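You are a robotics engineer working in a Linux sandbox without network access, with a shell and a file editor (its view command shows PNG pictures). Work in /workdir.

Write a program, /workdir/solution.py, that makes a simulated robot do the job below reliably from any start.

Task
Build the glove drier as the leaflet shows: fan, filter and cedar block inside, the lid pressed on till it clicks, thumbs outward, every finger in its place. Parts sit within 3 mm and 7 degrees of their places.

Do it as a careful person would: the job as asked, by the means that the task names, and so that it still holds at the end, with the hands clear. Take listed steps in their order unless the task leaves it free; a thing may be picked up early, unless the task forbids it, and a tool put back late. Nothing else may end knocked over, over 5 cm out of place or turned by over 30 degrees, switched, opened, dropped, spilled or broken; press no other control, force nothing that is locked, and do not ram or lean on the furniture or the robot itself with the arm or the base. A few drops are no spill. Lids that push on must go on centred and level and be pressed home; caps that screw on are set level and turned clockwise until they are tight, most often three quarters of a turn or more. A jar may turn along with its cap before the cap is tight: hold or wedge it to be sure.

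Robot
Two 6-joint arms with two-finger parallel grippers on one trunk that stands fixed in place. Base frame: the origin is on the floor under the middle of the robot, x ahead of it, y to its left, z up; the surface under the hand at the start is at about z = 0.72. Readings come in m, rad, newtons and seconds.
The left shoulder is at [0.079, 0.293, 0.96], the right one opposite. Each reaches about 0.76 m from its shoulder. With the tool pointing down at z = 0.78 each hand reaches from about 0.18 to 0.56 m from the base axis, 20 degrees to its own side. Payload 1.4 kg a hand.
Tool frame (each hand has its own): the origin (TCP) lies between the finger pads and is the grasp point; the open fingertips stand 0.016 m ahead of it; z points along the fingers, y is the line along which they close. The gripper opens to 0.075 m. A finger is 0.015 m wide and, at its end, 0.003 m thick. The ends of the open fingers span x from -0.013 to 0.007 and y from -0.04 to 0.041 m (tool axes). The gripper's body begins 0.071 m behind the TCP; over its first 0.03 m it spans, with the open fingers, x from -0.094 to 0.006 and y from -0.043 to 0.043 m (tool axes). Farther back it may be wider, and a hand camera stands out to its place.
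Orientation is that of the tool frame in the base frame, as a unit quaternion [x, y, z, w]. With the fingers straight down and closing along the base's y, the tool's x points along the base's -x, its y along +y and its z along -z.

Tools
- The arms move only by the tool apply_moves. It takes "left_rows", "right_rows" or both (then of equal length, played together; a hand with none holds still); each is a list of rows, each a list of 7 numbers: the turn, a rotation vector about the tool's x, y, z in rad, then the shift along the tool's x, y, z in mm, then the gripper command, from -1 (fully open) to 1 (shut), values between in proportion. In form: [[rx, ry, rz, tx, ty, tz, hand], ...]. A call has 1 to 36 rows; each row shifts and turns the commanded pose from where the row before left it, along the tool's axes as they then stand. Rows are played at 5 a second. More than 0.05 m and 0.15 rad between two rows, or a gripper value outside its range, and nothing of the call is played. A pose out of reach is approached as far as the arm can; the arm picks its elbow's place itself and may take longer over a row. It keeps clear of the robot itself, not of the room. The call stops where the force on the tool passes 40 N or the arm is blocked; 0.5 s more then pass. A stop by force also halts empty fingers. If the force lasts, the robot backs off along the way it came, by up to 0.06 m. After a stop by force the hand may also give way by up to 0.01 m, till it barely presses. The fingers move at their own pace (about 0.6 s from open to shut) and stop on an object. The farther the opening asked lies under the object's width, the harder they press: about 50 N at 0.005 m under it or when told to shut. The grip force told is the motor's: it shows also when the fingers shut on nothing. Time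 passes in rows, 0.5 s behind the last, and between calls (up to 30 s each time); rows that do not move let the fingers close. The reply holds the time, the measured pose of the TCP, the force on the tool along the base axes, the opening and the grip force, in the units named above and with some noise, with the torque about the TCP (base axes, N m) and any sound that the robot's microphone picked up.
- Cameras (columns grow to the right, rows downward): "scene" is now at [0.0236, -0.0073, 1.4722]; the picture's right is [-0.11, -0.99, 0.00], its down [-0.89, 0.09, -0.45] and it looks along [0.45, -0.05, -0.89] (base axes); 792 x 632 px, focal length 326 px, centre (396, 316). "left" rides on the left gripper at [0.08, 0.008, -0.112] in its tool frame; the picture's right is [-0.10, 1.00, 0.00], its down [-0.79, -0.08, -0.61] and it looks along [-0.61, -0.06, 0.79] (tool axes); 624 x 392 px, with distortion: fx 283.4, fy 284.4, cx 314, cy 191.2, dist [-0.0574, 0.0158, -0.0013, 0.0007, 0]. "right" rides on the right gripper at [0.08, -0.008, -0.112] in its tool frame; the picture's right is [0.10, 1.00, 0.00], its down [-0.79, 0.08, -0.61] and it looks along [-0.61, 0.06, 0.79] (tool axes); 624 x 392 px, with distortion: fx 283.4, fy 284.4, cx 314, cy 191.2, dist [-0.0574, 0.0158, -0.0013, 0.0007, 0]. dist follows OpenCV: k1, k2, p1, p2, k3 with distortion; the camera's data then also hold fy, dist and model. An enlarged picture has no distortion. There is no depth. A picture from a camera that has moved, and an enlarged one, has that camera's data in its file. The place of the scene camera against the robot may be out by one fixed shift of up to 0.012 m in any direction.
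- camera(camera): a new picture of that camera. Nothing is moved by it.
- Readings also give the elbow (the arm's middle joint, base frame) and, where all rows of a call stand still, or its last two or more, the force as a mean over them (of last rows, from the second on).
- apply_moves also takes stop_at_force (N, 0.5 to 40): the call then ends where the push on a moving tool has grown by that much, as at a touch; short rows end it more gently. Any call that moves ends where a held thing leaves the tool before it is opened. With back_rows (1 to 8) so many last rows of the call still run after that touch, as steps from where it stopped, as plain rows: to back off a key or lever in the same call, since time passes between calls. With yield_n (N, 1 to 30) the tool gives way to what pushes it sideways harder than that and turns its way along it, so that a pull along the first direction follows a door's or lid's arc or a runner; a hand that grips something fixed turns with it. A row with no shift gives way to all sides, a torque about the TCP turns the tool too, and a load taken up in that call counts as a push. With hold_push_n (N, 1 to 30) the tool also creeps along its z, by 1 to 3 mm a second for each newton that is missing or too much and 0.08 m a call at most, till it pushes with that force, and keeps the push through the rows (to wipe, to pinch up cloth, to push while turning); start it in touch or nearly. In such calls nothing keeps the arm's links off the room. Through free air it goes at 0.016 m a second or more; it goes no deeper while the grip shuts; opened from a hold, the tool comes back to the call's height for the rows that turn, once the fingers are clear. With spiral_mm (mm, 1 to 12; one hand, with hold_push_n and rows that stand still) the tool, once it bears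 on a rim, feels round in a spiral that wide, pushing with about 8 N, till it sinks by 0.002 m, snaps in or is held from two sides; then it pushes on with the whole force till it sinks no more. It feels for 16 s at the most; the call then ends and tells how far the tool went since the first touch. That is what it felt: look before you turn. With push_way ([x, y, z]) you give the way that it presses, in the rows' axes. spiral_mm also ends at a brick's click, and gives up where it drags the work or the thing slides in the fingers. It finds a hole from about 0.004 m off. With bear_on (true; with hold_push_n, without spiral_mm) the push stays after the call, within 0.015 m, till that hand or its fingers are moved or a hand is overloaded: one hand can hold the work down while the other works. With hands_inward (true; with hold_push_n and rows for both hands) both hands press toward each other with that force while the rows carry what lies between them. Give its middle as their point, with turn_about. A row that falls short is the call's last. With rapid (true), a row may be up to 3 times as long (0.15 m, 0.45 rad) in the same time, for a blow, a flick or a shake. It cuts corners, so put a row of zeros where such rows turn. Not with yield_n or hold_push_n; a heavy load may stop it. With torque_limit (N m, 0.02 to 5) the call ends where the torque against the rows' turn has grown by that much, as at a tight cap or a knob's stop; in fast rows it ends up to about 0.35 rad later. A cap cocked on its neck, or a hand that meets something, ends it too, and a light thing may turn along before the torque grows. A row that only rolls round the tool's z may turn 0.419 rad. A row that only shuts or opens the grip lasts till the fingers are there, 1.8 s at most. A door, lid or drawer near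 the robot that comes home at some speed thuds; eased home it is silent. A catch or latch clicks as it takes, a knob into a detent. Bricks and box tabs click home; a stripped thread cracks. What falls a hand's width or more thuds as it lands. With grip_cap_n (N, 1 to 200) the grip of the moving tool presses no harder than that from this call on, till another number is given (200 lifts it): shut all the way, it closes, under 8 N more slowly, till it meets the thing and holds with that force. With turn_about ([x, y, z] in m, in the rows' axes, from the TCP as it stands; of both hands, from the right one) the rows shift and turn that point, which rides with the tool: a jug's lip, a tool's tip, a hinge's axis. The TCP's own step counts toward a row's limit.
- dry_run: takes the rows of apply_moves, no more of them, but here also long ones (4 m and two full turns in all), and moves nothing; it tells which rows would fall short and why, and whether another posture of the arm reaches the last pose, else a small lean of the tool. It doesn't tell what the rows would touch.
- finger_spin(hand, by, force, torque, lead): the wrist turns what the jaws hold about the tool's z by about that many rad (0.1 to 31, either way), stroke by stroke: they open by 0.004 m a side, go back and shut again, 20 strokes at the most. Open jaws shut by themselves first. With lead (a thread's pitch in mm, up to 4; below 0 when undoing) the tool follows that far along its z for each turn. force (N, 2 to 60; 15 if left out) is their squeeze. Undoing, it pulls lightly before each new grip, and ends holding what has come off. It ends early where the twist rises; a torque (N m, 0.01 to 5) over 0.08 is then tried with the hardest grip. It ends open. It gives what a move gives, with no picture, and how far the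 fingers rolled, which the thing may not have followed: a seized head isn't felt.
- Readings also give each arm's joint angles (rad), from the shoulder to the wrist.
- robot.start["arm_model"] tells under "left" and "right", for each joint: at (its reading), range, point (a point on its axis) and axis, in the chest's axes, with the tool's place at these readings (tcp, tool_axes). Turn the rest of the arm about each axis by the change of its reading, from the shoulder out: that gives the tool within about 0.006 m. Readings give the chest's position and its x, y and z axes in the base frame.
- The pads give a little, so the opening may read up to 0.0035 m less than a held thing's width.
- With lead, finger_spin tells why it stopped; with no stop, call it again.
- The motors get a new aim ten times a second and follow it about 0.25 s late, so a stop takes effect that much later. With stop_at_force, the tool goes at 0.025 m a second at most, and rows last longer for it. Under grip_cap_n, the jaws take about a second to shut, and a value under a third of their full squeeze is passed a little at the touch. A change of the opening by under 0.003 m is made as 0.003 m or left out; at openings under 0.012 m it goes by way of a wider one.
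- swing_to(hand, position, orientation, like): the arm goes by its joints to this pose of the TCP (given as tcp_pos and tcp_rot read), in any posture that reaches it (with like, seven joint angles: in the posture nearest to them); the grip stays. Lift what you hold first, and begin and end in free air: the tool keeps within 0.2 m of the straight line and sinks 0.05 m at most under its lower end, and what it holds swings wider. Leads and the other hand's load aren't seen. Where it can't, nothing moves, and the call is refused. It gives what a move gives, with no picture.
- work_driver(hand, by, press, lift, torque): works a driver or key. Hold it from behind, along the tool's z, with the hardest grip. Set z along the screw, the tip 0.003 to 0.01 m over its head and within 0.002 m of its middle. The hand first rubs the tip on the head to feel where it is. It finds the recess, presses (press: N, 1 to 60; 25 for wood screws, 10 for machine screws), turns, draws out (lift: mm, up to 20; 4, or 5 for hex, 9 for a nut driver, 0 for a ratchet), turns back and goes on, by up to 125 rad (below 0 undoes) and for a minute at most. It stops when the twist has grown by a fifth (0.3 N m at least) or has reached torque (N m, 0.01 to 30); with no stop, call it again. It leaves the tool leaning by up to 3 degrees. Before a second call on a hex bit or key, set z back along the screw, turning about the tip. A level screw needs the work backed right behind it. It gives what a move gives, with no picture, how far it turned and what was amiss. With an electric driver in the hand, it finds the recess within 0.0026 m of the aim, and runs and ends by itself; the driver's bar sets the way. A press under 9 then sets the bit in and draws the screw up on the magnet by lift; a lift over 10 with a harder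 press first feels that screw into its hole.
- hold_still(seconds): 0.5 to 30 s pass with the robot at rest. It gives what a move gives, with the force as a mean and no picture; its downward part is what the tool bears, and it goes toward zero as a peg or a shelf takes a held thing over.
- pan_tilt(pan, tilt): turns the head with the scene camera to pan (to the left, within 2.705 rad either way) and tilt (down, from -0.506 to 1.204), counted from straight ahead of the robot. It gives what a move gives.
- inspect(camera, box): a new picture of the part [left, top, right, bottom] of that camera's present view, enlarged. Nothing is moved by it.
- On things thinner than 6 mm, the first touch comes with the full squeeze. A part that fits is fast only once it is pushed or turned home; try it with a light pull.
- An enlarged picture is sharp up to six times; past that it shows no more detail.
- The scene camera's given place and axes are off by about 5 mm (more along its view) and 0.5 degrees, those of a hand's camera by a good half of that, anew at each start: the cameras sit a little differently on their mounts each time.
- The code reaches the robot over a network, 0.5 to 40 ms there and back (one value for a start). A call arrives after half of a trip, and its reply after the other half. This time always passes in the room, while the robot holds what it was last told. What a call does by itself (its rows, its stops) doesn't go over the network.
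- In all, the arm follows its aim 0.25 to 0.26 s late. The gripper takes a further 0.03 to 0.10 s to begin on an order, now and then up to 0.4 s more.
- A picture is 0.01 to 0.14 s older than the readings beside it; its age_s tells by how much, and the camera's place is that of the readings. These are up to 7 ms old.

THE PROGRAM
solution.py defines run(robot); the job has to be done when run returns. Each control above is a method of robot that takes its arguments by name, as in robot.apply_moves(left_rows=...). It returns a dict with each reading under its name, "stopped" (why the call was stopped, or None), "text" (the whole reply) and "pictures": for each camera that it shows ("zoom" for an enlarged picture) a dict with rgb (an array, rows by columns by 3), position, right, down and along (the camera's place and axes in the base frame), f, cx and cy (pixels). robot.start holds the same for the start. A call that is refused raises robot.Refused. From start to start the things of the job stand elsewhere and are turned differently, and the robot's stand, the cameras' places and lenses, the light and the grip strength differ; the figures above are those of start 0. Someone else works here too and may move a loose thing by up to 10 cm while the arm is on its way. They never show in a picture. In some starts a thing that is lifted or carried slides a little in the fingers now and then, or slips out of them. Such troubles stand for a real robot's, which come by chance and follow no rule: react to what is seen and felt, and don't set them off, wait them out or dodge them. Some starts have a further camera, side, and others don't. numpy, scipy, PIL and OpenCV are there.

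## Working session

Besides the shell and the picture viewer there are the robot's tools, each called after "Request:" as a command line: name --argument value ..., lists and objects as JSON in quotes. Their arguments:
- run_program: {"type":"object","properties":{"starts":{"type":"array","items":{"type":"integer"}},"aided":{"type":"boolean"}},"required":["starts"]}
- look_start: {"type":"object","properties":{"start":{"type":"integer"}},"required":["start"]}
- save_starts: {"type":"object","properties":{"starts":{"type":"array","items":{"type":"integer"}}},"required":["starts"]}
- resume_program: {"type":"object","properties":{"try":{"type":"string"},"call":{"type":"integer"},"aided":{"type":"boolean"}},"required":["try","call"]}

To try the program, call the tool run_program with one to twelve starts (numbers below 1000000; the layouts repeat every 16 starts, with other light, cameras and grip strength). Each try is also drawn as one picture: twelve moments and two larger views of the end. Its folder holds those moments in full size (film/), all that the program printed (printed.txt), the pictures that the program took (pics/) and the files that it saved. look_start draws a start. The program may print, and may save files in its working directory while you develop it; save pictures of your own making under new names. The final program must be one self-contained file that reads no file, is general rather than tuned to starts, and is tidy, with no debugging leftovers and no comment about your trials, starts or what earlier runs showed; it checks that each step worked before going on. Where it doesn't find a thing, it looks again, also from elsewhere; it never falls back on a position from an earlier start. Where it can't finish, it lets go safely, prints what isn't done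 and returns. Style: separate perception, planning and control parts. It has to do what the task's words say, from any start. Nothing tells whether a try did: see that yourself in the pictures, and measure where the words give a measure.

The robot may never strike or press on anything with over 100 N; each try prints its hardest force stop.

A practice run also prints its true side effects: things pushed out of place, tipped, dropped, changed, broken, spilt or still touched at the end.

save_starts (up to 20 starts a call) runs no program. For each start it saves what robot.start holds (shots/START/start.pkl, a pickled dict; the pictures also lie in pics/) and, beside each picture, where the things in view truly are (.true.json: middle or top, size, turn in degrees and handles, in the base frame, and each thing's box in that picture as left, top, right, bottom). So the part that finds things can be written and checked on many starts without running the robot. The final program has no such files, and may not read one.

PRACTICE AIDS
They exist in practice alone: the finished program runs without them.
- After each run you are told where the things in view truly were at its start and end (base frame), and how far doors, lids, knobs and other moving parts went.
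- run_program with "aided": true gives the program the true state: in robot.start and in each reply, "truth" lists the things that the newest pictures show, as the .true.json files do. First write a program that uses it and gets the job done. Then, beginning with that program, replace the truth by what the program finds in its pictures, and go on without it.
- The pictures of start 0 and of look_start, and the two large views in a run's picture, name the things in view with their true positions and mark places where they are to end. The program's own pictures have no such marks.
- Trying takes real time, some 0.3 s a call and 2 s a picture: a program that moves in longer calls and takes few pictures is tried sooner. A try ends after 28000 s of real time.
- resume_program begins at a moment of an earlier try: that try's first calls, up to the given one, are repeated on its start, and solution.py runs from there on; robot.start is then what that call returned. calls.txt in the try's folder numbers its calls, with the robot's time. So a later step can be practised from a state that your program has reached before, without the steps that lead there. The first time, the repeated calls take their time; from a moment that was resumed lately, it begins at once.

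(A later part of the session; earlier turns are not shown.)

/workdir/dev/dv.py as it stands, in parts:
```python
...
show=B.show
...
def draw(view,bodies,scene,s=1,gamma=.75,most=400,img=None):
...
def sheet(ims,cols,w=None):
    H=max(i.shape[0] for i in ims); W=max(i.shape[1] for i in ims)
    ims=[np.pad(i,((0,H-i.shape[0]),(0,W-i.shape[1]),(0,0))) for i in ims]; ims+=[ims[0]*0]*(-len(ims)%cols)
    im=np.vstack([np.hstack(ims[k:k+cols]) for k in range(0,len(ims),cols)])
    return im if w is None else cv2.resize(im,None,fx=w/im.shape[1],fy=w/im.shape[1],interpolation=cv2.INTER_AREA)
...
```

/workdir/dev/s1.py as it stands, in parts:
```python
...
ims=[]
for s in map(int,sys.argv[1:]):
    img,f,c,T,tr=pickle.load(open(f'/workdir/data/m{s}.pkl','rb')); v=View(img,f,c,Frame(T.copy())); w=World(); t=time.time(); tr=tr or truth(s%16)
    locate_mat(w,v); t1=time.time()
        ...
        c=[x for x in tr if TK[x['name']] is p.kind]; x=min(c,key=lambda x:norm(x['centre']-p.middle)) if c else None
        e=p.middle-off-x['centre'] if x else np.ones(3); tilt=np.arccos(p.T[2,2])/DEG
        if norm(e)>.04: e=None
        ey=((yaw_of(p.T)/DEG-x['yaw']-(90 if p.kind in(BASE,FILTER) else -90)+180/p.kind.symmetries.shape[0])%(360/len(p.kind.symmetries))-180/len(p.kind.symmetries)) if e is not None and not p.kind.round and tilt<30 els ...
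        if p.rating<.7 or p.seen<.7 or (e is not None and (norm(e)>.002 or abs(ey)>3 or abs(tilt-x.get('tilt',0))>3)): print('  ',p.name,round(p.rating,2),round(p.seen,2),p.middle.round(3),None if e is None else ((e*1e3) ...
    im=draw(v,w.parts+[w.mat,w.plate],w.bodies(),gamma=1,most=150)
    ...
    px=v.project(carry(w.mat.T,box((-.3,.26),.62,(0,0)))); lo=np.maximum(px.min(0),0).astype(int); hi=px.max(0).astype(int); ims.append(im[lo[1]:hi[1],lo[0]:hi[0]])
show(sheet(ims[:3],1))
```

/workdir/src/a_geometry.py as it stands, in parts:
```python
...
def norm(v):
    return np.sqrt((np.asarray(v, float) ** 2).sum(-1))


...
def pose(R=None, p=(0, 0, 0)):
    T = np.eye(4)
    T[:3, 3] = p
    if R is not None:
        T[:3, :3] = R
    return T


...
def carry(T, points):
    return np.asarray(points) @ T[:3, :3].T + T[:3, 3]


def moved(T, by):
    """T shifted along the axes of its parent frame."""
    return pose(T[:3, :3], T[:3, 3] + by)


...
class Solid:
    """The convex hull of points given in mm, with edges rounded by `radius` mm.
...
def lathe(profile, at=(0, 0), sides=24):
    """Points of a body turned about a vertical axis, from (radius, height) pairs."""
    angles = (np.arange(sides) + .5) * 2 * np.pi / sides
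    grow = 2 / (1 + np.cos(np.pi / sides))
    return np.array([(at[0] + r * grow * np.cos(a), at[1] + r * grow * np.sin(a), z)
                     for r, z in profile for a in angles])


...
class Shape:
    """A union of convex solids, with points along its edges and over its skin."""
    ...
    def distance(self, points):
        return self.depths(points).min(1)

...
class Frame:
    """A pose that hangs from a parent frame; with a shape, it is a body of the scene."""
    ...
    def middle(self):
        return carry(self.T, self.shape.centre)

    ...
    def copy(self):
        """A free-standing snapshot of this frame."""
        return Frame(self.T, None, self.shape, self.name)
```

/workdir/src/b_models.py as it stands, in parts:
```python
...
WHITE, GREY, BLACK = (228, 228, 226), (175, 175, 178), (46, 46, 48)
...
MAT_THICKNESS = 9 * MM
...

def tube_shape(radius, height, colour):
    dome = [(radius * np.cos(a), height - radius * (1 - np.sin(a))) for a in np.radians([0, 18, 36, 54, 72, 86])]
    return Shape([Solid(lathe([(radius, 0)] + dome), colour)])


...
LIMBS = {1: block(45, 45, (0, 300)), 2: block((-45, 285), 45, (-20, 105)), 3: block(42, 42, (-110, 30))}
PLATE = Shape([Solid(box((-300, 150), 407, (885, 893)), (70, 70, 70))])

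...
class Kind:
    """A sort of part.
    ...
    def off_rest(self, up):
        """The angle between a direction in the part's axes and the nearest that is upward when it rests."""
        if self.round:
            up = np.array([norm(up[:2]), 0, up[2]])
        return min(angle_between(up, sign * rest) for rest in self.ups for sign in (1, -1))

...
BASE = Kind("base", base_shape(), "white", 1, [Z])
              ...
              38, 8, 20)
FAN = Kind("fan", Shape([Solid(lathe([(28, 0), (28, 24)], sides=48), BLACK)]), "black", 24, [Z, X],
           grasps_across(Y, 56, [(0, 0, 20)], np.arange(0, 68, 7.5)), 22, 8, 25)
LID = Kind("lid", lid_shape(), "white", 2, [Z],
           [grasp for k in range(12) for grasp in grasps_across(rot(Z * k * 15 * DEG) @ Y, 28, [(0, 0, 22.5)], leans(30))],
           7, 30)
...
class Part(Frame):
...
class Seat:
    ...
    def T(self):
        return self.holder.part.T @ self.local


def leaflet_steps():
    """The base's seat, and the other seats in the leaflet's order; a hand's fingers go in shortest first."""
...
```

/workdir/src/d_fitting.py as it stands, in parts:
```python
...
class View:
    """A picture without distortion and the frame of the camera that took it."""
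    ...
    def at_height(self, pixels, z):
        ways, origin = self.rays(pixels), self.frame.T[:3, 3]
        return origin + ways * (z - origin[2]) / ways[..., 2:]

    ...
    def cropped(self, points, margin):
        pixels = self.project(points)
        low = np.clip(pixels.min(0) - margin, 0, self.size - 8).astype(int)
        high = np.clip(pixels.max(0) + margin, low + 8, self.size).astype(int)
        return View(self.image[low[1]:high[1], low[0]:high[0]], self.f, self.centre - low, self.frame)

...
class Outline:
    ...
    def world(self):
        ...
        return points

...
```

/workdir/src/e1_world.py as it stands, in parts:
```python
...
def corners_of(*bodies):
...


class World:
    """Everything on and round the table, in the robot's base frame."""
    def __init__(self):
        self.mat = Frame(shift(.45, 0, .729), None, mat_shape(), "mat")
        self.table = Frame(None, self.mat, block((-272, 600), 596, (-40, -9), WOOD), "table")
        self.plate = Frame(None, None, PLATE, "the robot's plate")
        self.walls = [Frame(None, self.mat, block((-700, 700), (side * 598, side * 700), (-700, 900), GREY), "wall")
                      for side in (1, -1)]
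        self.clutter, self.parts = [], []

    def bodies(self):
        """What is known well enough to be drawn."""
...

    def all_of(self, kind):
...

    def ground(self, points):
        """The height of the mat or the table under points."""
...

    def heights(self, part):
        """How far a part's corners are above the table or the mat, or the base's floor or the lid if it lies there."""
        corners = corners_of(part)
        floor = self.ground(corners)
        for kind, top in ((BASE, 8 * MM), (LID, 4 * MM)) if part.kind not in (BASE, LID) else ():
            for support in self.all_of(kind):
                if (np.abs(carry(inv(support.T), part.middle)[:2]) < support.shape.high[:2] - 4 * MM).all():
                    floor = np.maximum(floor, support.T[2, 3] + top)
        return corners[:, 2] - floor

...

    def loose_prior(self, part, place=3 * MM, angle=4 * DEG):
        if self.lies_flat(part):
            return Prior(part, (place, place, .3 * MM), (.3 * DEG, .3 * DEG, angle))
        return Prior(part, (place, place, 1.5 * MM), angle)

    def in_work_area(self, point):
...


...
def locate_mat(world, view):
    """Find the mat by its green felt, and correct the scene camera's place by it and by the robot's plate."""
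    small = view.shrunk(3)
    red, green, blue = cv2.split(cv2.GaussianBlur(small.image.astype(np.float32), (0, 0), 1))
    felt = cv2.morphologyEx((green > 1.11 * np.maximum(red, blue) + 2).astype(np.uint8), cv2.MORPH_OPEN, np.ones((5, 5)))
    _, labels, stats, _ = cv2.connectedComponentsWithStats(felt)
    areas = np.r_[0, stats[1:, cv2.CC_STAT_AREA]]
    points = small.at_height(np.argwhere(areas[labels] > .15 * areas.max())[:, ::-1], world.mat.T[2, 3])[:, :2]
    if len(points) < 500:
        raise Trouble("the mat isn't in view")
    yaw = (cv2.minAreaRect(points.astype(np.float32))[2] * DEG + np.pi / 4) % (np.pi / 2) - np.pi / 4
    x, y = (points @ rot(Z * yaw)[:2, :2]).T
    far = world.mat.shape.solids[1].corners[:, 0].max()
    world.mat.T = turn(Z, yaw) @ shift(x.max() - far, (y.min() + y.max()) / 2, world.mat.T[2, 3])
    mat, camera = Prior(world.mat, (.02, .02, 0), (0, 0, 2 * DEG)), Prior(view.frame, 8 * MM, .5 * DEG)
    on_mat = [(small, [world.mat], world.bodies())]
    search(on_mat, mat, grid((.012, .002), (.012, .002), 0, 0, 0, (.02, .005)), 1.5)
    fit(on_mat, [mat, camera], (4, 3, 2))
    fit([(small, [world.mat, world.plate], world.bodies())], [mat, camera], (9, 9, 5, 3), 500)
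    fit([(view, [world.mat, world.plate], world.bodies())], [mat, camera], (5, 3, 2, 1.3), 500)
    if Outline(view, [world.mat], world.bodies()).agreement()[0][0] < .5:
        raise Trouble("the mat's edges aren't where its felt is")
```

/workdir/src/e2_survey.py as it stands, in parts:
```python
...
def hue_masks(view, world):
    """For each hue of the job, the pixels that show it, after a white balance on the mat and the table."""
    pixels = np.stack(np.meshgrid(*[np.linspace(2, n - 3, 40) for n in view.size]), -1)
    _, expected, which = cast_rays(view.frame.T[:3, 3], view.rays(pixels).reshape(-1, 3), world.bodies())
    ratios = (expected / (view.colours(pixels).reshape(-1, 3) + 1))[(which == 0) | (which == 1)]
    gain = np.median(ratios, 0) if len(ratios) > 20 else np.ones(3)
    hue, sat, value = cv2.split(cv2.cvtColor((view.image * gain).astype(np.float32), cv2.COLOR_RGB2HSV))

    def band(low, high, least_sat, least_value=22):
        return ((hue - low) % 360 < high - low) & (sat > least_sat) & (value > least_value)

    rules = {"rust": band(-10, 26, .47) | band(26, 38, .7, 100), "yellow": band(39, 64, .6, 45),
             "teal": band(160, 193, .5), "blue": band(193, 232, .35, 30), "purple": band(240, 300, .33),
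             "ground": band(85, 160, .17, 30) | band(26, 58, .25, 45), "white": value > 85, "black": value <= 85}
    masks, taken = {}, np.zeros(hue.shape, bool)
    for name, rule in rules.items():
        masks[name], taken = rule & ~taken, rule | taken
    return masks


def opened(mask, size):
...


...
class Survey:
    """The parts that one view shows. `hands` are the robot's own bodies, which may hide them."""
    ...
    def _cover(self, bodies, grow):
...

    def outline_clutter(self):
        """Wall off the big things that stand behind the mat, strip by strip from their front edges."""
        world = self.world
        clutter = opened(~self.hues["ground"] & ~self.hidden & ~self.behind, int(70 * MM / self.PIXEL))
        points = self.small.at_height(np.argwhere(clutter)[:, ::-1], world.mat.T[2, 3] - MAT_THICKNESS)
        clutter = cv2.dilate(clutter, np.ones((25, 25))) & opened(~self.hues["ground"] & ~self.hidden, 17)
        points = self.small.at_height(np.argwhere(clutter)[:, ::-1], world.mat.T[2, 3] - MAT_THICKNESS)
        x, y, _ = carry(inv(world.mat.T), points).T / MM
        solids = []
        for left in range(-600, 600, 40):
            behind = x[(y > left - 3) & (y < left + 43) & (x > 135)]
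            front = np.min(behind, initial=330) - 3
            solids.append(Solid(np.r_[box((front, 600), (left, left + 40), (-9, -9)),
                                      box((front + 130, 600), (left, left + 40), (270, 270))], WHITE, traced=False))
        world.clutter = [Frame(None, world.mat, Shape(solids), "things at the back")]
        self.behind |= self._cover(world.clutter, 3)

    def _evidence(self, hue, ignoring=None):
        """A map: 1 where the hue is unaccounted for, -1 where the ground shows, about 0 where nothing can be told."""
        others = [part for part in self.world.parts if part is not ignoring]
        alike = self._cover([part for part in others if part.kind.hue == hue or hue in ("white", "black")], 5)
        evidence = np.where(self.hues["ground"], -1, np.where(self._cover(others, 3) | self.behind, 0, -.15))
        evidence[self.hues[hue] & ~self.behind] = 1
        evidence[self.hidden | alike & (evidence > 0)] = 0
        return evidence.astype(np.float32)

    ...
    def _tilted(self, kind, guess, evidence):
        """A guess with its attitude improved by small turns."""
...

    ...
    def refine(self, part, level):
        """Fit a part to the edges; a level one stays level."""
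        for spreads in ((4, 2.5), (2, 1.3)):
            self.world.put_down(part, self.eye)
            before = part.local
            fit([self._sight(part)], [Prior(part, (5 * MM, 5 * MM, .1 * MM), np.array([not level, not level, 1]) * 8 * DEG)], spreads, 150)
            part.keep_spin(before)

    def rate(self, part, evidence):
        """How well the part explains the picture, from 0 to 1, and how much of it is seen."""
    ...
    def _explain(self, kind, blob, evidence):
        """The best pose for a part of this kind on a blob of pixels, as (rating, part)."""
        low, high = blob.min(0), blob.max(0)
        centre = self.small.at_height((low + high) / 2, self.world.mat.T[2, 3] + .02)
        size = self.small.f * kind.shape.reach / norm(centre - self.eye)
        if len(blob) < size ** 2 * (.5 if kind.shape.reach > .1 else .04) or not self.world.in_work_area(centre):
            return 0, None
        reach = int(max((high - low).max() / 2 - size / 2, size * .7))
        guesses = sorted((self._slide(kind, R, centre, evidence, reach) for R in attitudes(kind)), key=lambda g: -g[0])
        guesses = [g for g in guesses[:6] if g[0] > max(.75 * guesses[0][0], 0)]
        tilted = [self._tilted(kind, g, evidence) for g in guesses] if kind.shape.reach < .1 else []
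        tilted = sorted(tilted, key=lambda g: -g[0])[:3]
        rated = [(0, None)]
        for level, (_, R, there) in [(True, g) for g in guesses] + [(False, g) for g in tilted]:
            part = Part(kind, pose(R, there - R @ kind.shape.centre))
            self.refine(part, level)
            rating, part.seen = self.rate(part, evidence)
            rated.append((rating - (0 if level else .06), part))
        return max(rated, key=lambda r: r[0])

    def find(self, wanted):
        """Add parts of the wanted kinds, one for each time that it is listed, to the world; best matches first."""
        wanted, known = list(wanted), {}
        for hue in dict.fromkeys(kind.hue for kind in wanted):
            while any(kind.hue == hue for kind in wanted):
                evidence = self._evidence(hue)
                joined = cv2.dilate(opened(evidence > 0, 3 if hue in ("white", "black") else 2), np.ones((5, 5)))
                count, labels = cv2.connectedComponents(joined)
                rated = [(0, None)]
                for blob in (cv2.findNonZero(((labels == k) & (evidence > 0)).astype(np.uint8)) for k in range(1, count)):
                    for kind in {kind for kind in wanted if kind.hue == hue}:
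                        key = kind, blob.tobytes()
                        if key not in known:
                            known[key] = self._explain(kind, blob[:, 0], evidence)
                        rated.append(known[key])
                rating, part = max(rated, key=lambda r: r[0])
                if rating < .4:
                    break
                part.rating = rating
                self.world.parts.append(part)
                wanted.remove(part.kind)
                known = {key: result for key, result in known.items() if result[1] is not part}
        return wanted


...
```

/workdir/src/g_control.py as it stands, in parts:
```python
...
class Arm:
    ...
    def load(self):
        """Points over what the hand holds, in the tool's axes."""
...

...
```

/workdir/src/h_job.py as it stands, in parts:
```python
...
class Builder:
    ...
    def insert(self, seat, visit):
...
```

View /tmp/a.png

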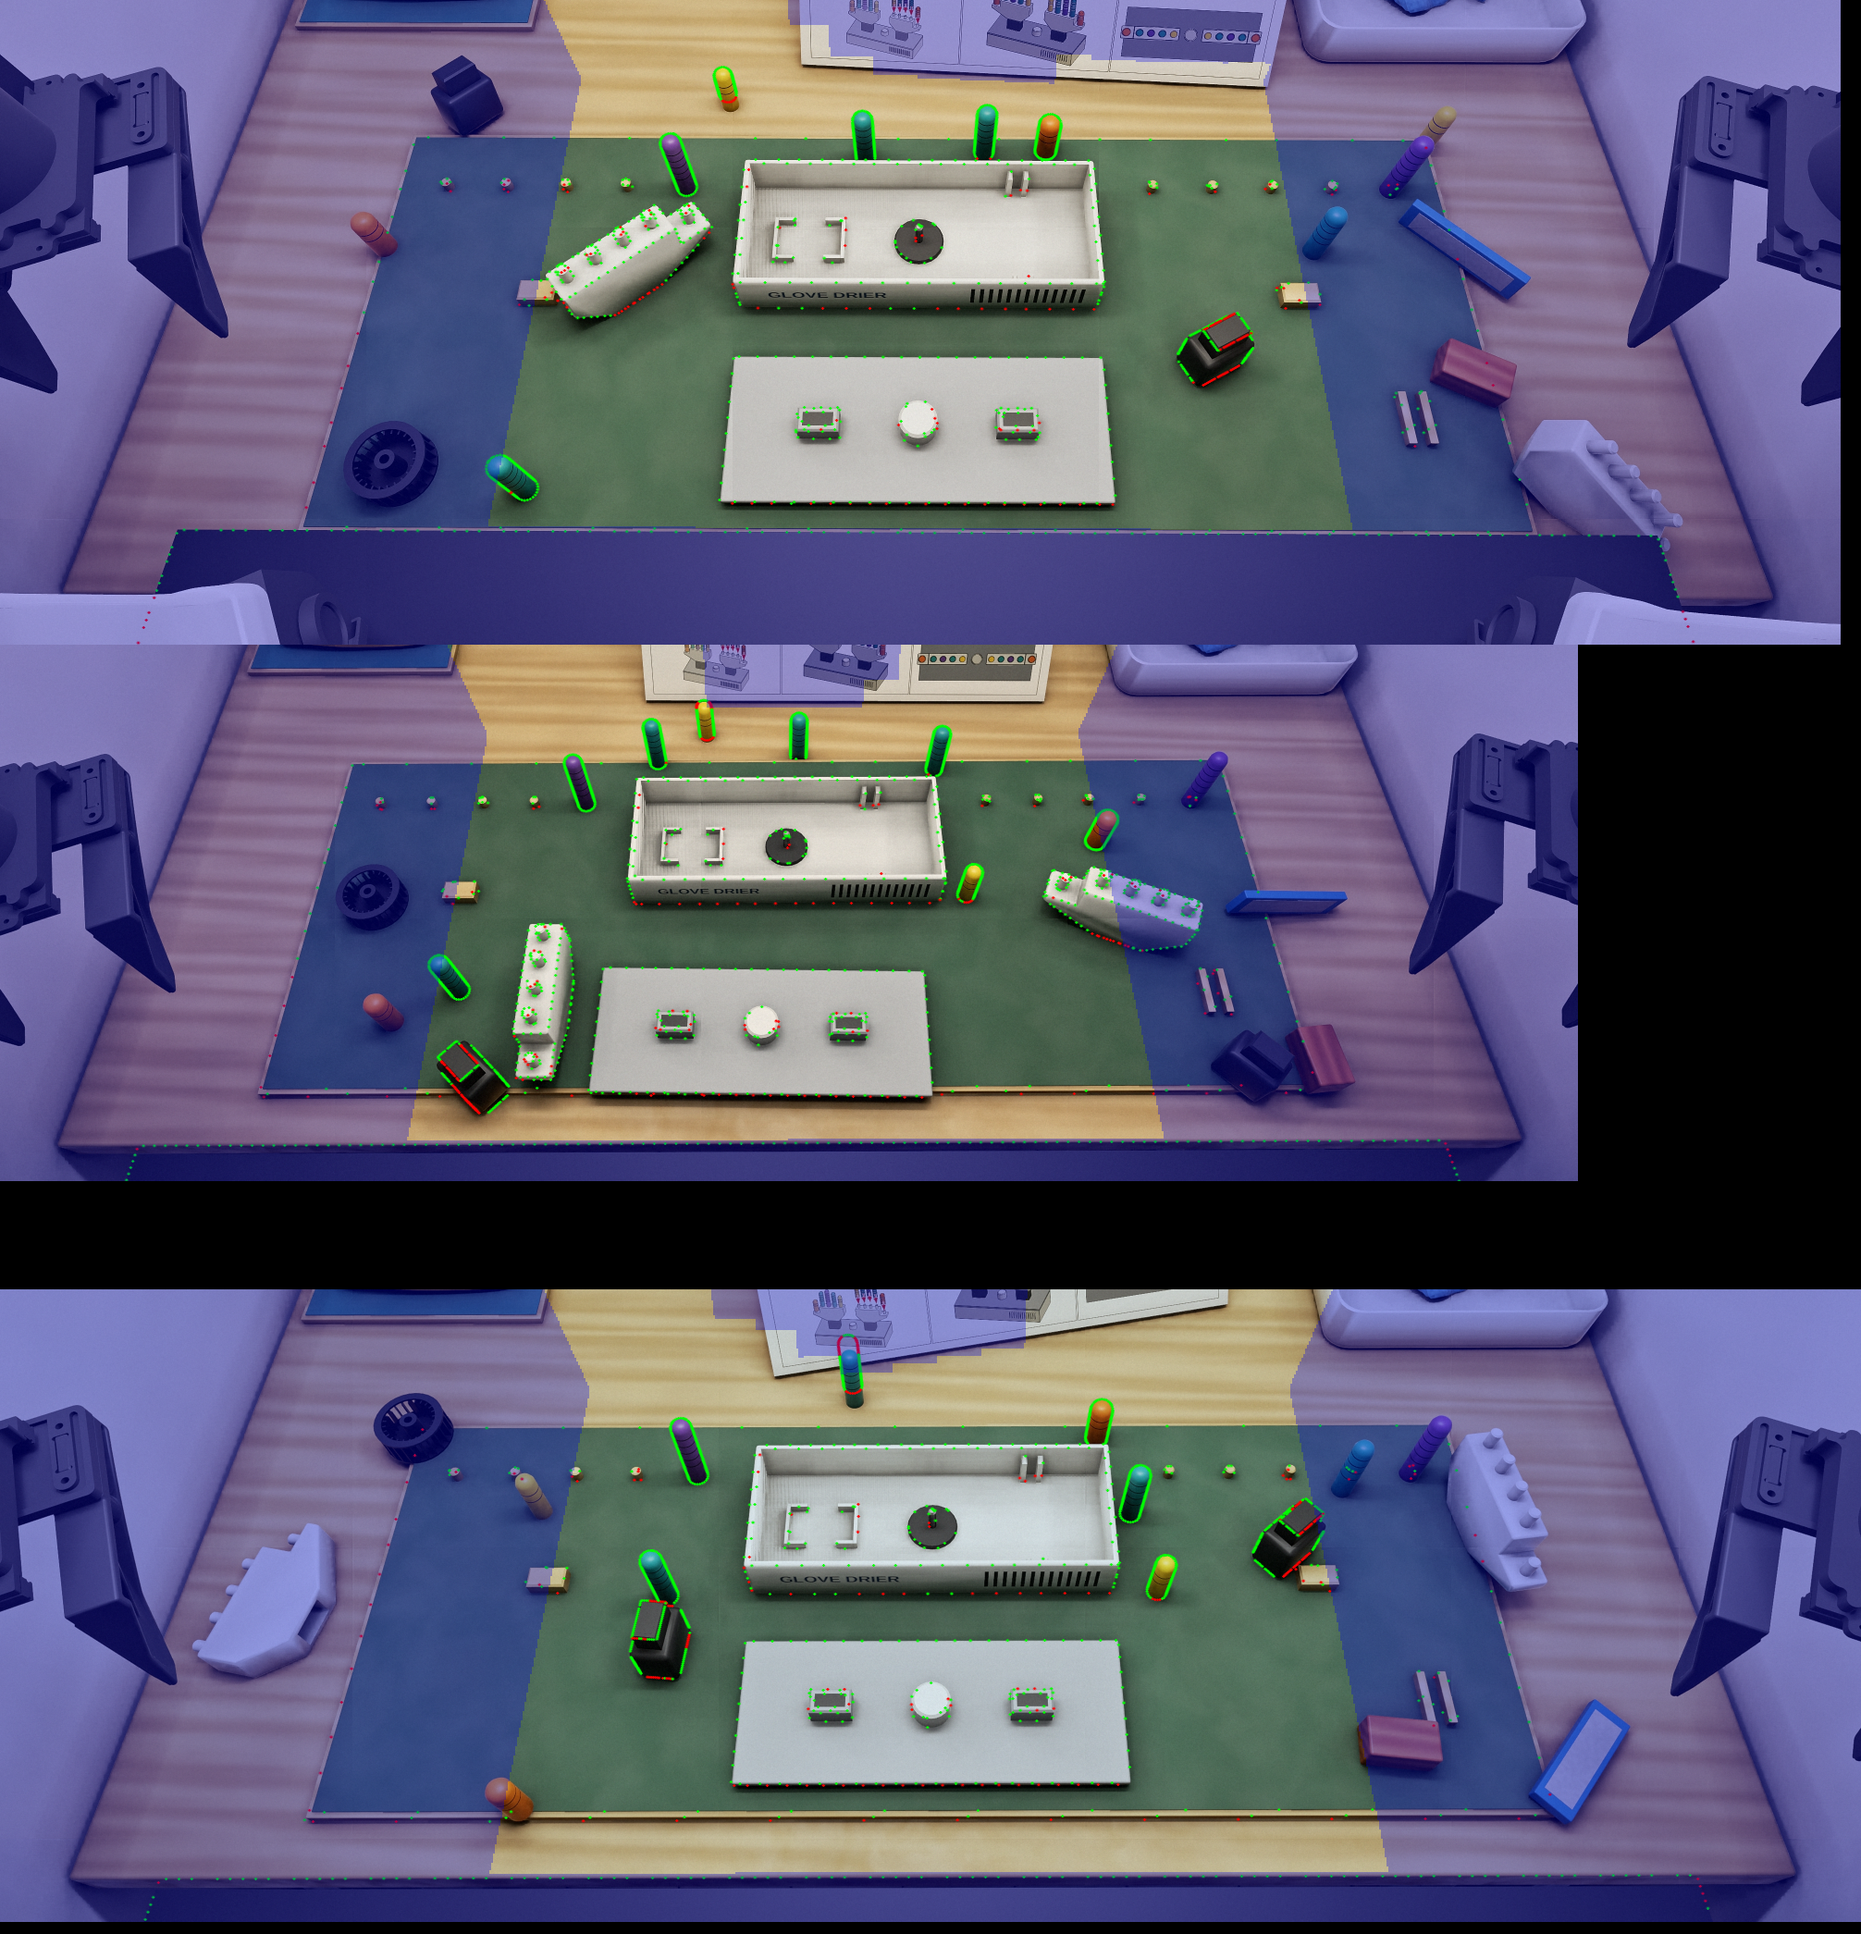

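```bash
cd /workdir; python3 - <<'E'
p='/workdir/src/e1_world.py'; s=open(p).read()
s=s.replace("(side * 598, side * 700), (-700, 900)","(side * 598, side * 700), (-9, 900)")
s=s.replace('''    fit([(small, [world.mat, world.plate], world.bodies())], [mat, camera], (9, 9, 5, 3), 500)
    fit([(view, [world.mat, world.plate], world.bodies())], [mat, camera], (5, 3, 2, 1.3), 500)
''','''    against_table = corners_of(world.table)[:, 0].min() < corners_of(world.plate)[:, 0].max() + 20 * MM
    traced = [world.mat] + [world.plate] * int(against_table)
    fit([(small, traced, world.bodies())], [mat, camera], (9, 9, 5, 3), 500)
    fit([(view, traced, world.bodies())], [mat, camera], (5, 3, 2, 1.3), 500)
''')
open(p,'w').write(s)
p='/workdir/src/e2_survey.py'; s=open(p).read()
s=s.replace('''        points = self.small.at_height(np.argwhere(clutter)[:, ::-1], world.mat.T[2, 3] - MAT_THICKNESS)
        clutter = cv2.dilate''','''        clutter = cv2.dilate''')
s=s.replace('band(26, 38, .7, 100), "yellow": band(39, 64, .6, 45),','band(26, 38, .7, 170), "yellow": band(39, 64, .6, 45) | band(33, 39, .75, 35),')
open(p,'w').write(s)
E
python3 dev/s1.py 17 23 26 13 0 3 16 19 21 25
```

```text
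17 mat err [-7.  -1.5  0. ] 0.0 cam [ 5. -1.  9.  1. -8. -3.] t 0.3 12.5 missing []
   cedar block 0.75 0.27 [ 0.174 -0.359  0.741] (array([-0.6,  6.6,  3. ]), 0, 0, 24)
   medium finger 0.56 1.0 [0.211 0.174 0.761] (array([ 0.9,  0.8, -0. ]), 0, 0, 0)
23 mat err [-10.9  -6.2  -0. ] -0.06 cam [ 0.  0. -0. -0. -1.  0.] t 0.2 10.5 missing ['thumb']
   wrist tube 0.65 0.96 [ 0.244 -0.358  0.758] (array([-0.1, -0.2,  0. ]), -1, 0, 0)
   little finger 0.76 1.0 [0.583 0.024 0.735] (array([ 5.8,  0.3, -9.9]), 0, 73, 0)
   medium finger 0.88 0.93 [ 0.612 -0.015  0.728] (array([12. , -0.6, -9. ]), 0, 90, 76)
   medium finger 0.67 1.0 [ 0.612 -0.233  0.753] None
   medium finger 0.49 1.0 [0.373 0.461 0.737] (array([-4.3, -5.7,  9. ]), 0, 90, 90)
26 mat err [-4.7  0.  -0. ] 0.03 cam [-1. 10.  6.  3. -5. -1.] t 0.2 11.6 missing []
   palm 0.68 1.0 [0.5   0.446 0.734] (array([-0.3, -1.2,  0.2]), 0, 89, 90)
   filter 0.47 0.8 [ 0.196 -0.356  0.744] (array([-0. ,  0.3, -0. ]), 0, 0, 0)
   wrist tube 0.89 0.61 [0.19  0.28  0.758] (array([-0.3, -0.2,  0. ]), 0, 0, 0)
   wrist tube 0.68 1.0 [ 0.294 -0.228  0.759] (array([0. , 0.6, 1.1]), 1, 3, 0)
   little finger 0.58 1.0 [0.544 0.234 0.736] (array([-6.8, -3.6,  9.5]), 0, 90, 90)
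13 mat err [-4.5  0.7 -0. ] -0.02 cam [ 4.  9. -2. -3. -2. -3.] t 0.2 11.9 missing []
   palm 0.57 0.52 [ 0.208 -0.471  0.759] (array([-0.9,  1.2, -0.3]), 1, 28, 28)
   wrist tube 0.65 1.0 [ 0.317 -0.222  0.758] (array([-0.3, -0. ,  0. ]), 0, 0, 0)
   wrist tube 0.62 1.0 [0.551 0.392 0.753] (array([ 0.7,  0.3, -0.8]), 1, 10, 11)
0 mat err [-0.  -6.2  0. ] 0.14 cam [ 0.  2.  7. -8. -2.  1.] t 0.2 13.9 missing ['filter']
   wrist tube 0.62 0.97 [ 0.255 -0.383  0.758] (array([ 1.1, -0.9, -0. ]), 0, 0, 0)
   wrist tube 0.62 0.98 [ 0.254 -0.381  0.759] (array([-0.1,  0.8,  1.3]), -1, 3, 0)
   little finger 0.83 0.99 [0.623 0.076 0.731] (array([  7.9,   1.4, -13.6]), 0, 81, 0)
   medium finger 0.8 1.0 [ 0.591 -0.019  0.753] (array([2.5, 0.2, 0.8]), 0, 5, 0)
   long finger 1.0 1.0 [ 0.527 -0.402  0.766] (array([ 1.9, -0.7,  0.5]), 0, 0, 0)
3 mat err [-2.3 12.2 -0. ] 0.03 cam [ 0. -1. -0. -4. -3.  2.] t 0.2 17.5 missing []
   palm 0.55 0.87 [0.408 0.522 0.734] (array([-0.6,  0.4,  0. ]), 0, 90, 90)
   thumb 0.9 0.13 [ 0.786 -0.264  0.733] None
   filter 0.88 1.0 [ 0.277 -0.453  0.73 ] (array([ 0.3, -0.5, -0.3]), 0, 86, 95)
   fan 0.65 1.0 [0.552 0.439 0.757] (array([-12.8, -10. ,  16. ]), 0, 90, 0)
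   wrist tube 0.6 1.0 [0.363 0.213 0.758] (array([0.3, 0.1, 0. ]), 1, 0, 0)
   wrist tube 0.6 1.0 [ 0.446 -0.265  0.759] (array([-1.2,  1. ,  1.4]), 1, 4, 0)
   medium finger 0.47 0.36 [0.624 0.084 0.752] (array([16.6,  2.6, -0. ]), 0, 0, 0)
16 mat err [11.3 -8.   0. ] -0.54 cam [-1.  1.  2.  0.  4. -3.] t 0.2 16.1 missing ['base', 'medium finger', 'little finger', 'medium finger', 'medium finger']
   palm 0.84 1.0 [0.317 0.196 0.768] (array([2.7, 1.8, 0. ]), -1, 0, 0)
   palm 0.75 1.0 [ 0.401 -0.296  0.768] (array([-2.3, -0.1, -0. ]), -1, 0, 0)
   lid 0.66 1.0 [0.302 0.016 0.745] None
   thumb 0.87 1.0 [0.317 0.334 0.753] (array([ 4.1,  2.5, -0. ]), 0, 0, 0)
   cedar block 0.85 1.0 [ 0.269 -0.444  0.741] (array([-4. ,  1.7, -0. ]), -1, 0, 0)
   filter 0.43 1.0 [ 0.422 -0.457  0.741] (array([ 3.7,  1. , -2.3]), -5, 28, 9)
   fan 0.82 1.0 [0.432 0.37  0.741] (array([ 3.7,  0.7, -0. ]), 0, 0, 0)
   wrist tube 0.6 0.98 [ 0.261 -0.381  0.759] (array([-4.3,  3.1,  1. ]), -2, 3, 0)
   wrist tube 0.55 1.0 [0.259 0.247 0.762] (array([-0.2, -0.6,  3.5]), -1, 8, 0)
   medium finger 1.0 1.0 [0.345 0.28  0.761] (array([ 3.4,  1.9, -0. ]), 0, 0, 0)
   long finger 1.0 1.0 [0.539 0.187 0.766] (array([ 2.7, -0.3,  0.5]), 0, 0, 0)
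   long finger 1.0 1.0 [ 0.533 -0.404  0.766] (array([-2.9, -1.2,  0.5]), 0, 0, 0)
19 mat err [ -7.3 -13.6   0. ] -0.31 cam [-0.  4.  7.  1.  3. -2.] t 0.3 11.4 missing []
   palm 0.86 1.0 [ 0.453 -0.452  0.768] (array([-2.5, -0. ,  0. ]), 0, 0, 0)
   palm 0.58 1.0 [0.406 0.497 0.734] (array([ 2.5,  1.1, -0. ]), 0, 90, 90)
   thumb 0.82 1.0 [0.241 0.278 0.753] (array([ 2.6,  2.3, -0. ]), 0, 0, 0)
   filter 0.76 1.0 [ 0.27  -0.478  0.733] (array([-1.6,  0.8,  3.4]), 0, 93, 95)
   wrist tube 0.71 1.0 [ 0.441 -0.291  0.759] (array([-1.5,  0.9,  0.8]), 3, 3, 0)
   fan 0.59 1.0 [0.55  0.413 0.757] (array([ -9.8, -10.4,  16. ]), 0, 90, 0)
   wrist tube 0.58 1.0 [0.36  0.189 0.758] (array([2.2, 1.1, 0. ]), 1, 0, 0)
   little finger 0.99 1.0 [0.486 0.305 0.754] (array([ 2.6,  0.5, -0. ]), 0, 0, 0)
   medium finger 1.0 0.94 [0.408 0.193 0.761] (array([ 2.1,  0.9, -0. ]), 0, 0, 0)
   medium finger 0.71 1.0 [0.622 0.057 0.737] (array([ 19.3,   1.2, -14.8]), 0, 113, 0)
21 mat err [-3.8  1.1 -0. ] -0.03 cam [10. 11. -8.  4. -4.  4.] t 0.2 12.7 missing []
   thumb 0.94 1.0 [0.517 0.451 0.738] (array([  7.2,   6.1, -15. ]), 0, 90, 0)
   cedar block 0.84 0.11 [ 0.176 -0.259  0.746] (array([-1.7,  2.4,  7.8]), -2, 15, 24)
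   wrist tube 0.78 1.0 [ 0.313 -0.206  0.758] (array([ 0.1, -0.8,  0. ]), -3, 0, 0)
   medium finger 0.73 1.0 [0.554 0.261 0.753] (array([2.7, 0.9, 0.9]), 0, 6, 0)
25 mat err [-4.1  0.7 -0. ] 0.02 cam [ 6. 13. -4.  7. 11.  6.] t 0.2 9.5 missing []
   palm 0.65 1.0 [0.373 0.375 0.768] (array([ 0. , -1.1, -0. ]), 0, 0, 0)
   wrist tube 0.81 1.0 [0.381 0.137 0.759] (array([-0.7, -0.7,  0.8]), -1, 3, 0)
   little finger 0.57 1.0 [0.545 0.246 0.736] (array([-7.2, -3.7,  9.5]), 0, 90, 90)
   medium finger 0.71 1.0 [ 0.546 -0.06   0.753] (array([ 3.8, -0.5,  1. ]), 0, 9, 0)
```

```bash
cd /workdir; rm data/m16.pkl; python3 - <<'E'
p='/workdir/src/b_models.py'; s=open(p).read()
s=s.replace("box((-300, 150), 407, (885, 893))","box((-300, 154), 407, (885, 893))")
s=s.replace('''FAN = Kind("fan", Shape([Solid(lathe([(28, 0), (28, 24)], sides=48), BLACK)]), "black", 24, [Z, X],''','''FAN = Kind("fan", fan_shape(), "black", 24, [Z, X],''')
s=s.replace('''def tube_shape(''','''def fan_shape():
    return Shape([Solid(lathe([(28, 0), (28, 24)], sides=48), BLACK),
                  Solid(lathe([(22, 23), (22, 24.05)], sides=32), (22, 22, 22), paint=True)])


def tube_shape(''')
open(p,'w').write(s)
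p='/workdir/src/e1_world.py'; s=open(p).read()
a=s.index("    def heights(self, part):"); b=s.index("    def loose_prior(")
s=s[:a]+'''    def floor(self, part):
        """The height of what is under a part's middle: the table, the mat, the base's floor or the lid."""
        floor = self.ground(part.middle)
        for kind, top in ((BASE, 8 * MM), (LID, 4 * MM)) if part.kind not in (BASE, LID) else ():
            for support in self.all_of(kind):
                if (np.abs(carry(inv(support.T), part.middle)[:2]) < support.shape.high[:2] - 4 * MM).all():
                    floor = max(floor, support.T[2, 3] + top)
        return floor

    def put_down(self, part, eye, level):
        """Slide a part along the line of sight from `eye` till it rests on what is under it."""
        way = (part.middle - eye) / (part.middle - eye)[2]
        part.T = moved(part.T, way * (self.mat.T[2, 3] - corners_of(part)[:, 2].min()))
        floor = self.floor(part)
        if level or floor > self.mat.T[2, 3]:
            part.T = moved(part.T, way * (floor - self.mat.T[2, 3]))
        else:
            heights = corners_of(part)[:, 2] - self.ground(corners_of(part) - way * MAT_THICKNESS / 2)
            part.T = moved(part.T, -way * heights.min())

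    def lies_flat(self, part):
        height = corners_of(part)[:, 2].min() - self.floor(part)
        return part.kind.off_rest(part.T[2, :3]) < 1.5 * DEG and abs(height) < 1.5 * MM

    def can_stay(self, part):
        """Whether a part would stay as it is posed: clear of the others, with its weight over what it touches."""
        skin = carry(part.T, part.shape.skin(max(3 * MM, part.shape.reach / 15)))
        near = [body for body in [self.mat, self.table] + self.parts
                if body is not part and norm(body.middle - part.middle) < body.shape.reach + part.shape.reach]
        gaps = np.min([body.shape.distance(carry(inv(body.T), skin)) for body in near], 0)
        if (gaps < -3 * MM).mean() > .03:
            return False
        feet = skin[gaps < 2.5 * MM, :2].astype(np.float32)
        return len(feet) > 2 and cv2.pointPolygonTest(cv2.convexHull(feet), tuple(part.middle[:2]), True) > -3 * MM

'''+s[b:]
open(p,'w').write(s)
p='/workdir/src/e2_survey.py'; s=open(p).read()
s=s.replace('''        evidence = np.where(self.hues["ground"], -1, np.where(self._cover(others, 3) | self.behind, 0, -.15))
        evidence[self.hues[hue] & ~self.behind] = 1
''','''        evidence = np.where(self._cover(others, 3), 0, np.where(self.behind, -1, -.15))
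        evidence[self.hues["ground"]] = -1
        evidence[self.hues[hue]] = np.where(self.behind, 0 if hue in ("white", "black") else .5, 1)[self.hues[hue]]
''')
s=s.replace("self.world.put_down(part, self.eye)","self.world.put_down(part, self.eye, level)")
a=s.index("        guesses = [g for g in guesses[:6]"); b=s.index("    def find(")
s=s[:a]+'''        guesses = [g for g in guesses[:6] if g[0] > max(.75 * guesses[0][0], 0)]
        rated = [(0, None)] + [self._try(kind, guess, True, evidence) for guess in guesses]
        if max(rating for rating, _ in rated) < .8 and kind.shape.reach < .1:
            tilted = sorted((self._tilted(kind, guess, evidence) for guess in guesses), key=lambda g: -g[0])[:2]
            rated += [self._try(kind, guess, False, evidence) for guess in tilted + guesses[:2]]
        return max(rated, key=lambda r: r[0])

    def _try(self, kind, guess, level, evidence):
        _, R, there = guess
        part = Part(kind, pose(R, there - R @ kind.shape.centre))
        self.refine(part, level)
        rating, part.seen = self.rate(part, evidence)
        rating *= min(.65 + part.seen, 1) * self.world.in_work_area(part.middle)
        return rating - .06 * (not level) - .03 * (part.T[2, 2] < .7) - .25 * (not self.world.can_stay(part)), part

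'''+s[b:]
s=s.replace("opened(evidence > 0, 3 if","opened(evidence == 1, 3 if").replace("((labels == k) & (evidence > 0))","((labels == k) & (evidence == 1))")
s=s.replace('''                known = {key: result for key, result in known.items() if result[1] is not part}
''','''                known = {key: result for key, result in known.items()
                         if result[1] is None or norm(result[1].middle - part.middle) > 2 * part.shape.reach}
''')
open(p,'w').write(s)
p='/workdir/dev/s1.py'; s=open(p).read()
s=s.replace("e=p.middle-off-x['centre'] if x else np.ones(3);","e=carry(inv(w.mat.T),p.middle)+w.mat.T[:3,3]-off-x['centre'] if x else np.ones(3);")
s=s.replace("p.rating<.7 or p.seen<.7","p.rating<.55 or p.seen<.7")
s=s.replace("show(sheet(ims[:3],1))","""show(sheet(ims[:3],1))""")
open(p,'w').write(s)
E
python3 dev/s1.py 0 23 26 17 13 3 19 21 25
```

```text
0 mat err [-0.  -6.2  0. ] 0.14 cam [ 0.  2.  7. -8. -2.  1.] t 0.2 19.5 missing []
   filter 0.44 1.0 [ 0.407 -0.456  0.743] (array([-0.6,  0. , -0. ]), 0, 9, 9)
   wrist tube 0.56 1.0 [0.245 0.247 0.761] (array([-2.3, -2.2,  2.5]), 1, 8, 0)
   little finger 0.81 1.0 [0.624 0.076 0.73 ] (array([  9.3,   1.1, -15.2]), 0, 81, 0)
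   medium finger 0.8 1.0 [ 0.591 -0.019  0.753] (array([ 2.5, -0.1,  0.8]), 0, 5, 0)
23 mat err [-10.9  -6.2  -0. ] -0.06 cam [ 0.  0. -0. -0. -1.  0.] t 0.2 12.8 missing ['thumb']
   little finger 0.73 1.0 [0.583 0.024 0.735] (array([ 5.8,  0.4, -9.9]), 0, 73, 0)
   medium finger 0.85 1.0 [ 0.612 -0.015  0.728] (array([12. , -0.4, -9. ]), 0, 90, 76)
   medium finger 0.49 1.0 [0.377 0.467 0.728] (array([-0.6, -0.1, -0. ]), 0, 90, 90)
26 mat err [-0.6  0.  -0. ] 0.03 cam [-1.  7.  8.  3. -5. -1.] t 0.3 13.2 missing []
   filter 0.5 0.86 [ 0.2   -0.356  0.744] (array([-0.2,  0.4, -0. ]), 0, 0, 0)
   wrist tube 0.89 0.61 [0.194 0.28  0.758] (array([-0.1, -0.1,  0. ]), 0, 0, 0)
   wrist tube 0.69 1.0 [ 0.298 -0.228  0.759] (array([-0.1,  0.7,  1.1]), 1, 3, 0)
   little finger 0.55 1.0 [0.554 0.237 0.727] (array([-0.5, -0.9,  0.5]), 0, 90, 90)
17 mat err [-2.9 -1.4  0. ] 0.0 cam [ 6. -5. 11.  2. -8. -3.] t 0.2 13.2 missing []
   cedar block 0.61 0.35 [ 0.183 -0.366  0.735] (array([ 3.7, -0.2, -3. ]), 0, 90, 24)
13 mat err [-0.4  0.7 -0. ] -0.02 cam [ 4.  6. -0. -3. -2. -3.] t 0.3 13.0 missing []
   palm 0.51 0.6 [ 0.212 -0.471  0.758] (array([-0.6,  1. , -0.7]), 1, 29, 28)
3 mat err [-2.3 12.2 -0. ] 0.03 cam [ 0. -1. -0. -4. -3.  2.] t 0.2 16.1 missing ['medium finger']
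   palm 0.52 0.87 [0.408 0.522 0.734] (array([-0.3,  0.4,  0. ]), 0, 90, 90)
   filter 0.85 1.0 [ 0.277 -0.453  0.73 ] (array([ 0. , -0.4, -0.3]), 0, 86, 95)
   fan 0.61 1.0 [0.552 0.439 0.757] (array([-12.6,  -9.9,  16. ]), 0, 90, 0)
   wrist tube 0.6 1.0 [ 0.446 -0.265  0.759] (array([-1.4,  1. ,  1.4]), 1, 4, 0)
19 mat err [ -7.3 -13.6   0. ] -0.31 cam [-0.  4.  7.  1.  3. -2.] t 0.3 10.9 missing []
   palm 0.56 1.0 [0.405 0.494 0.736] (array([-1.1, -1.3,  1.5]), 0, 88, 90)
   filter 0.71 1.0 [ 0.269 -0.48   0.724] (array([-0.2, -2.7, -6. ]), 0, 90, 95)
   wrist tube 0.71 1.0 [ 0.441 -0.291  0.759] (array([-0. ,  0.8,  0.8]), 3, 3, 0)
   fan 0.56 1.0 [0.55  0.413 0.757] (array([-12.1,  -9.9,  16. ]), 0, 90, 0)
   medium finger 0.67 1.0 [0.607 0.055 0.753] (array([3.7, 0.5, 1. ]), 0, 9, 0)
21 mat err [ 0.3  1.1 -0. ] -0.03 cam [10.  8. -6.  5. -4.  4.] t 0.3 12.7 missing []
   cedar block 0.66 0.1 [ 0.183 -0.26   0.732] (array([ 0.9,  0.6, -6. ]), 0, 0, 24)
   medium finger 0.75 1.0 [0.558 0.261 0.753] (array([3. , 1.2, 0.9]), 0, 8, 0)
25 mat err [ 0.   0.7 -0. ] 0.02 cam [ 6.  9. -2.  7. 11.  6.] t 0.2 11.0 missing []
   wrist tube 0.81 1.0 [0.385 0.137 0.759] (array([-0.6, -0.7,  0.8]), -1, 3, 0)
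   medium finger 0.73 1.0 [ 0.55  -0.06   0.753] (array([ 3.8, -0.5,  1. ]), 0, 9, 0)
```

```bash
cd /workdir; cat > dev/s2.py <<'E'
# crops: picture | overlay | hue map, for "start:x,y" arguments
import sys; sys.path.insert(0,'/workdir/dev')
from dv import *
COL=dict(rust=(220,90,30),yellow=(255,230,0),teal=(0,200,200),blue=(30,90,255),purple=(150,50,220),ground=(60,120,60),white=(255,255,255),black=(0,0,0))
rows=[]; cache={}
for a in sys.argv[1:]:
    s,xy=a.split(':'); xy=[float(k) for k in xy.split(',')]
    if s not in cache:
        img,f,c,T,tr=pickle.load(open(f'/workdir/data/m{s}.pkl','rb')); v=View(img,f,c,Frame(T.copy())); w=World(); locate_mat(w,v)
        sv=Survey(w,v,[]); sv.outline_clutter(); sv.find([BASE]+[x.kind for x in leaflet_steps()[1]]); cache[s]=v,w,sv
    v,w,sv=cache[s]; c=v.cropped(np.array([[*xy,.745]]),int(v.f*.065)); k=300/c.size[0]
    hm=np.zeros(sv.small.image.shape,np.uint8)
    for n,m in sv.hues.items(): hm[m]=COL[n]
    h=View(hm,sv.small.f,sv.small.centre,v.frame).cropped(np.array([[*xy,.745]]),int(sv.small.f*.065)).image
    rows+=[cv2.resize(c.image,None,fx=k,fy=k,interpolation=cv2.INTER_CUBIC),draw(c,w.parts,w.bodies(),k,1,120),cv2.resize(h,None,fx=300/h.shape[1],fy=300/h.shape[1],interpolation=cv2.INTER_NEAREST)]
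show(sheet(rows,6))
E
python3 dev/s2.py 0:.61,.075 0:.59,-.02 0:.41,-.455 0:.245,.25 23:.59,.0 23:.38,.47 3:.565,.45 3:.61,.08
```

```text
(no output)
```

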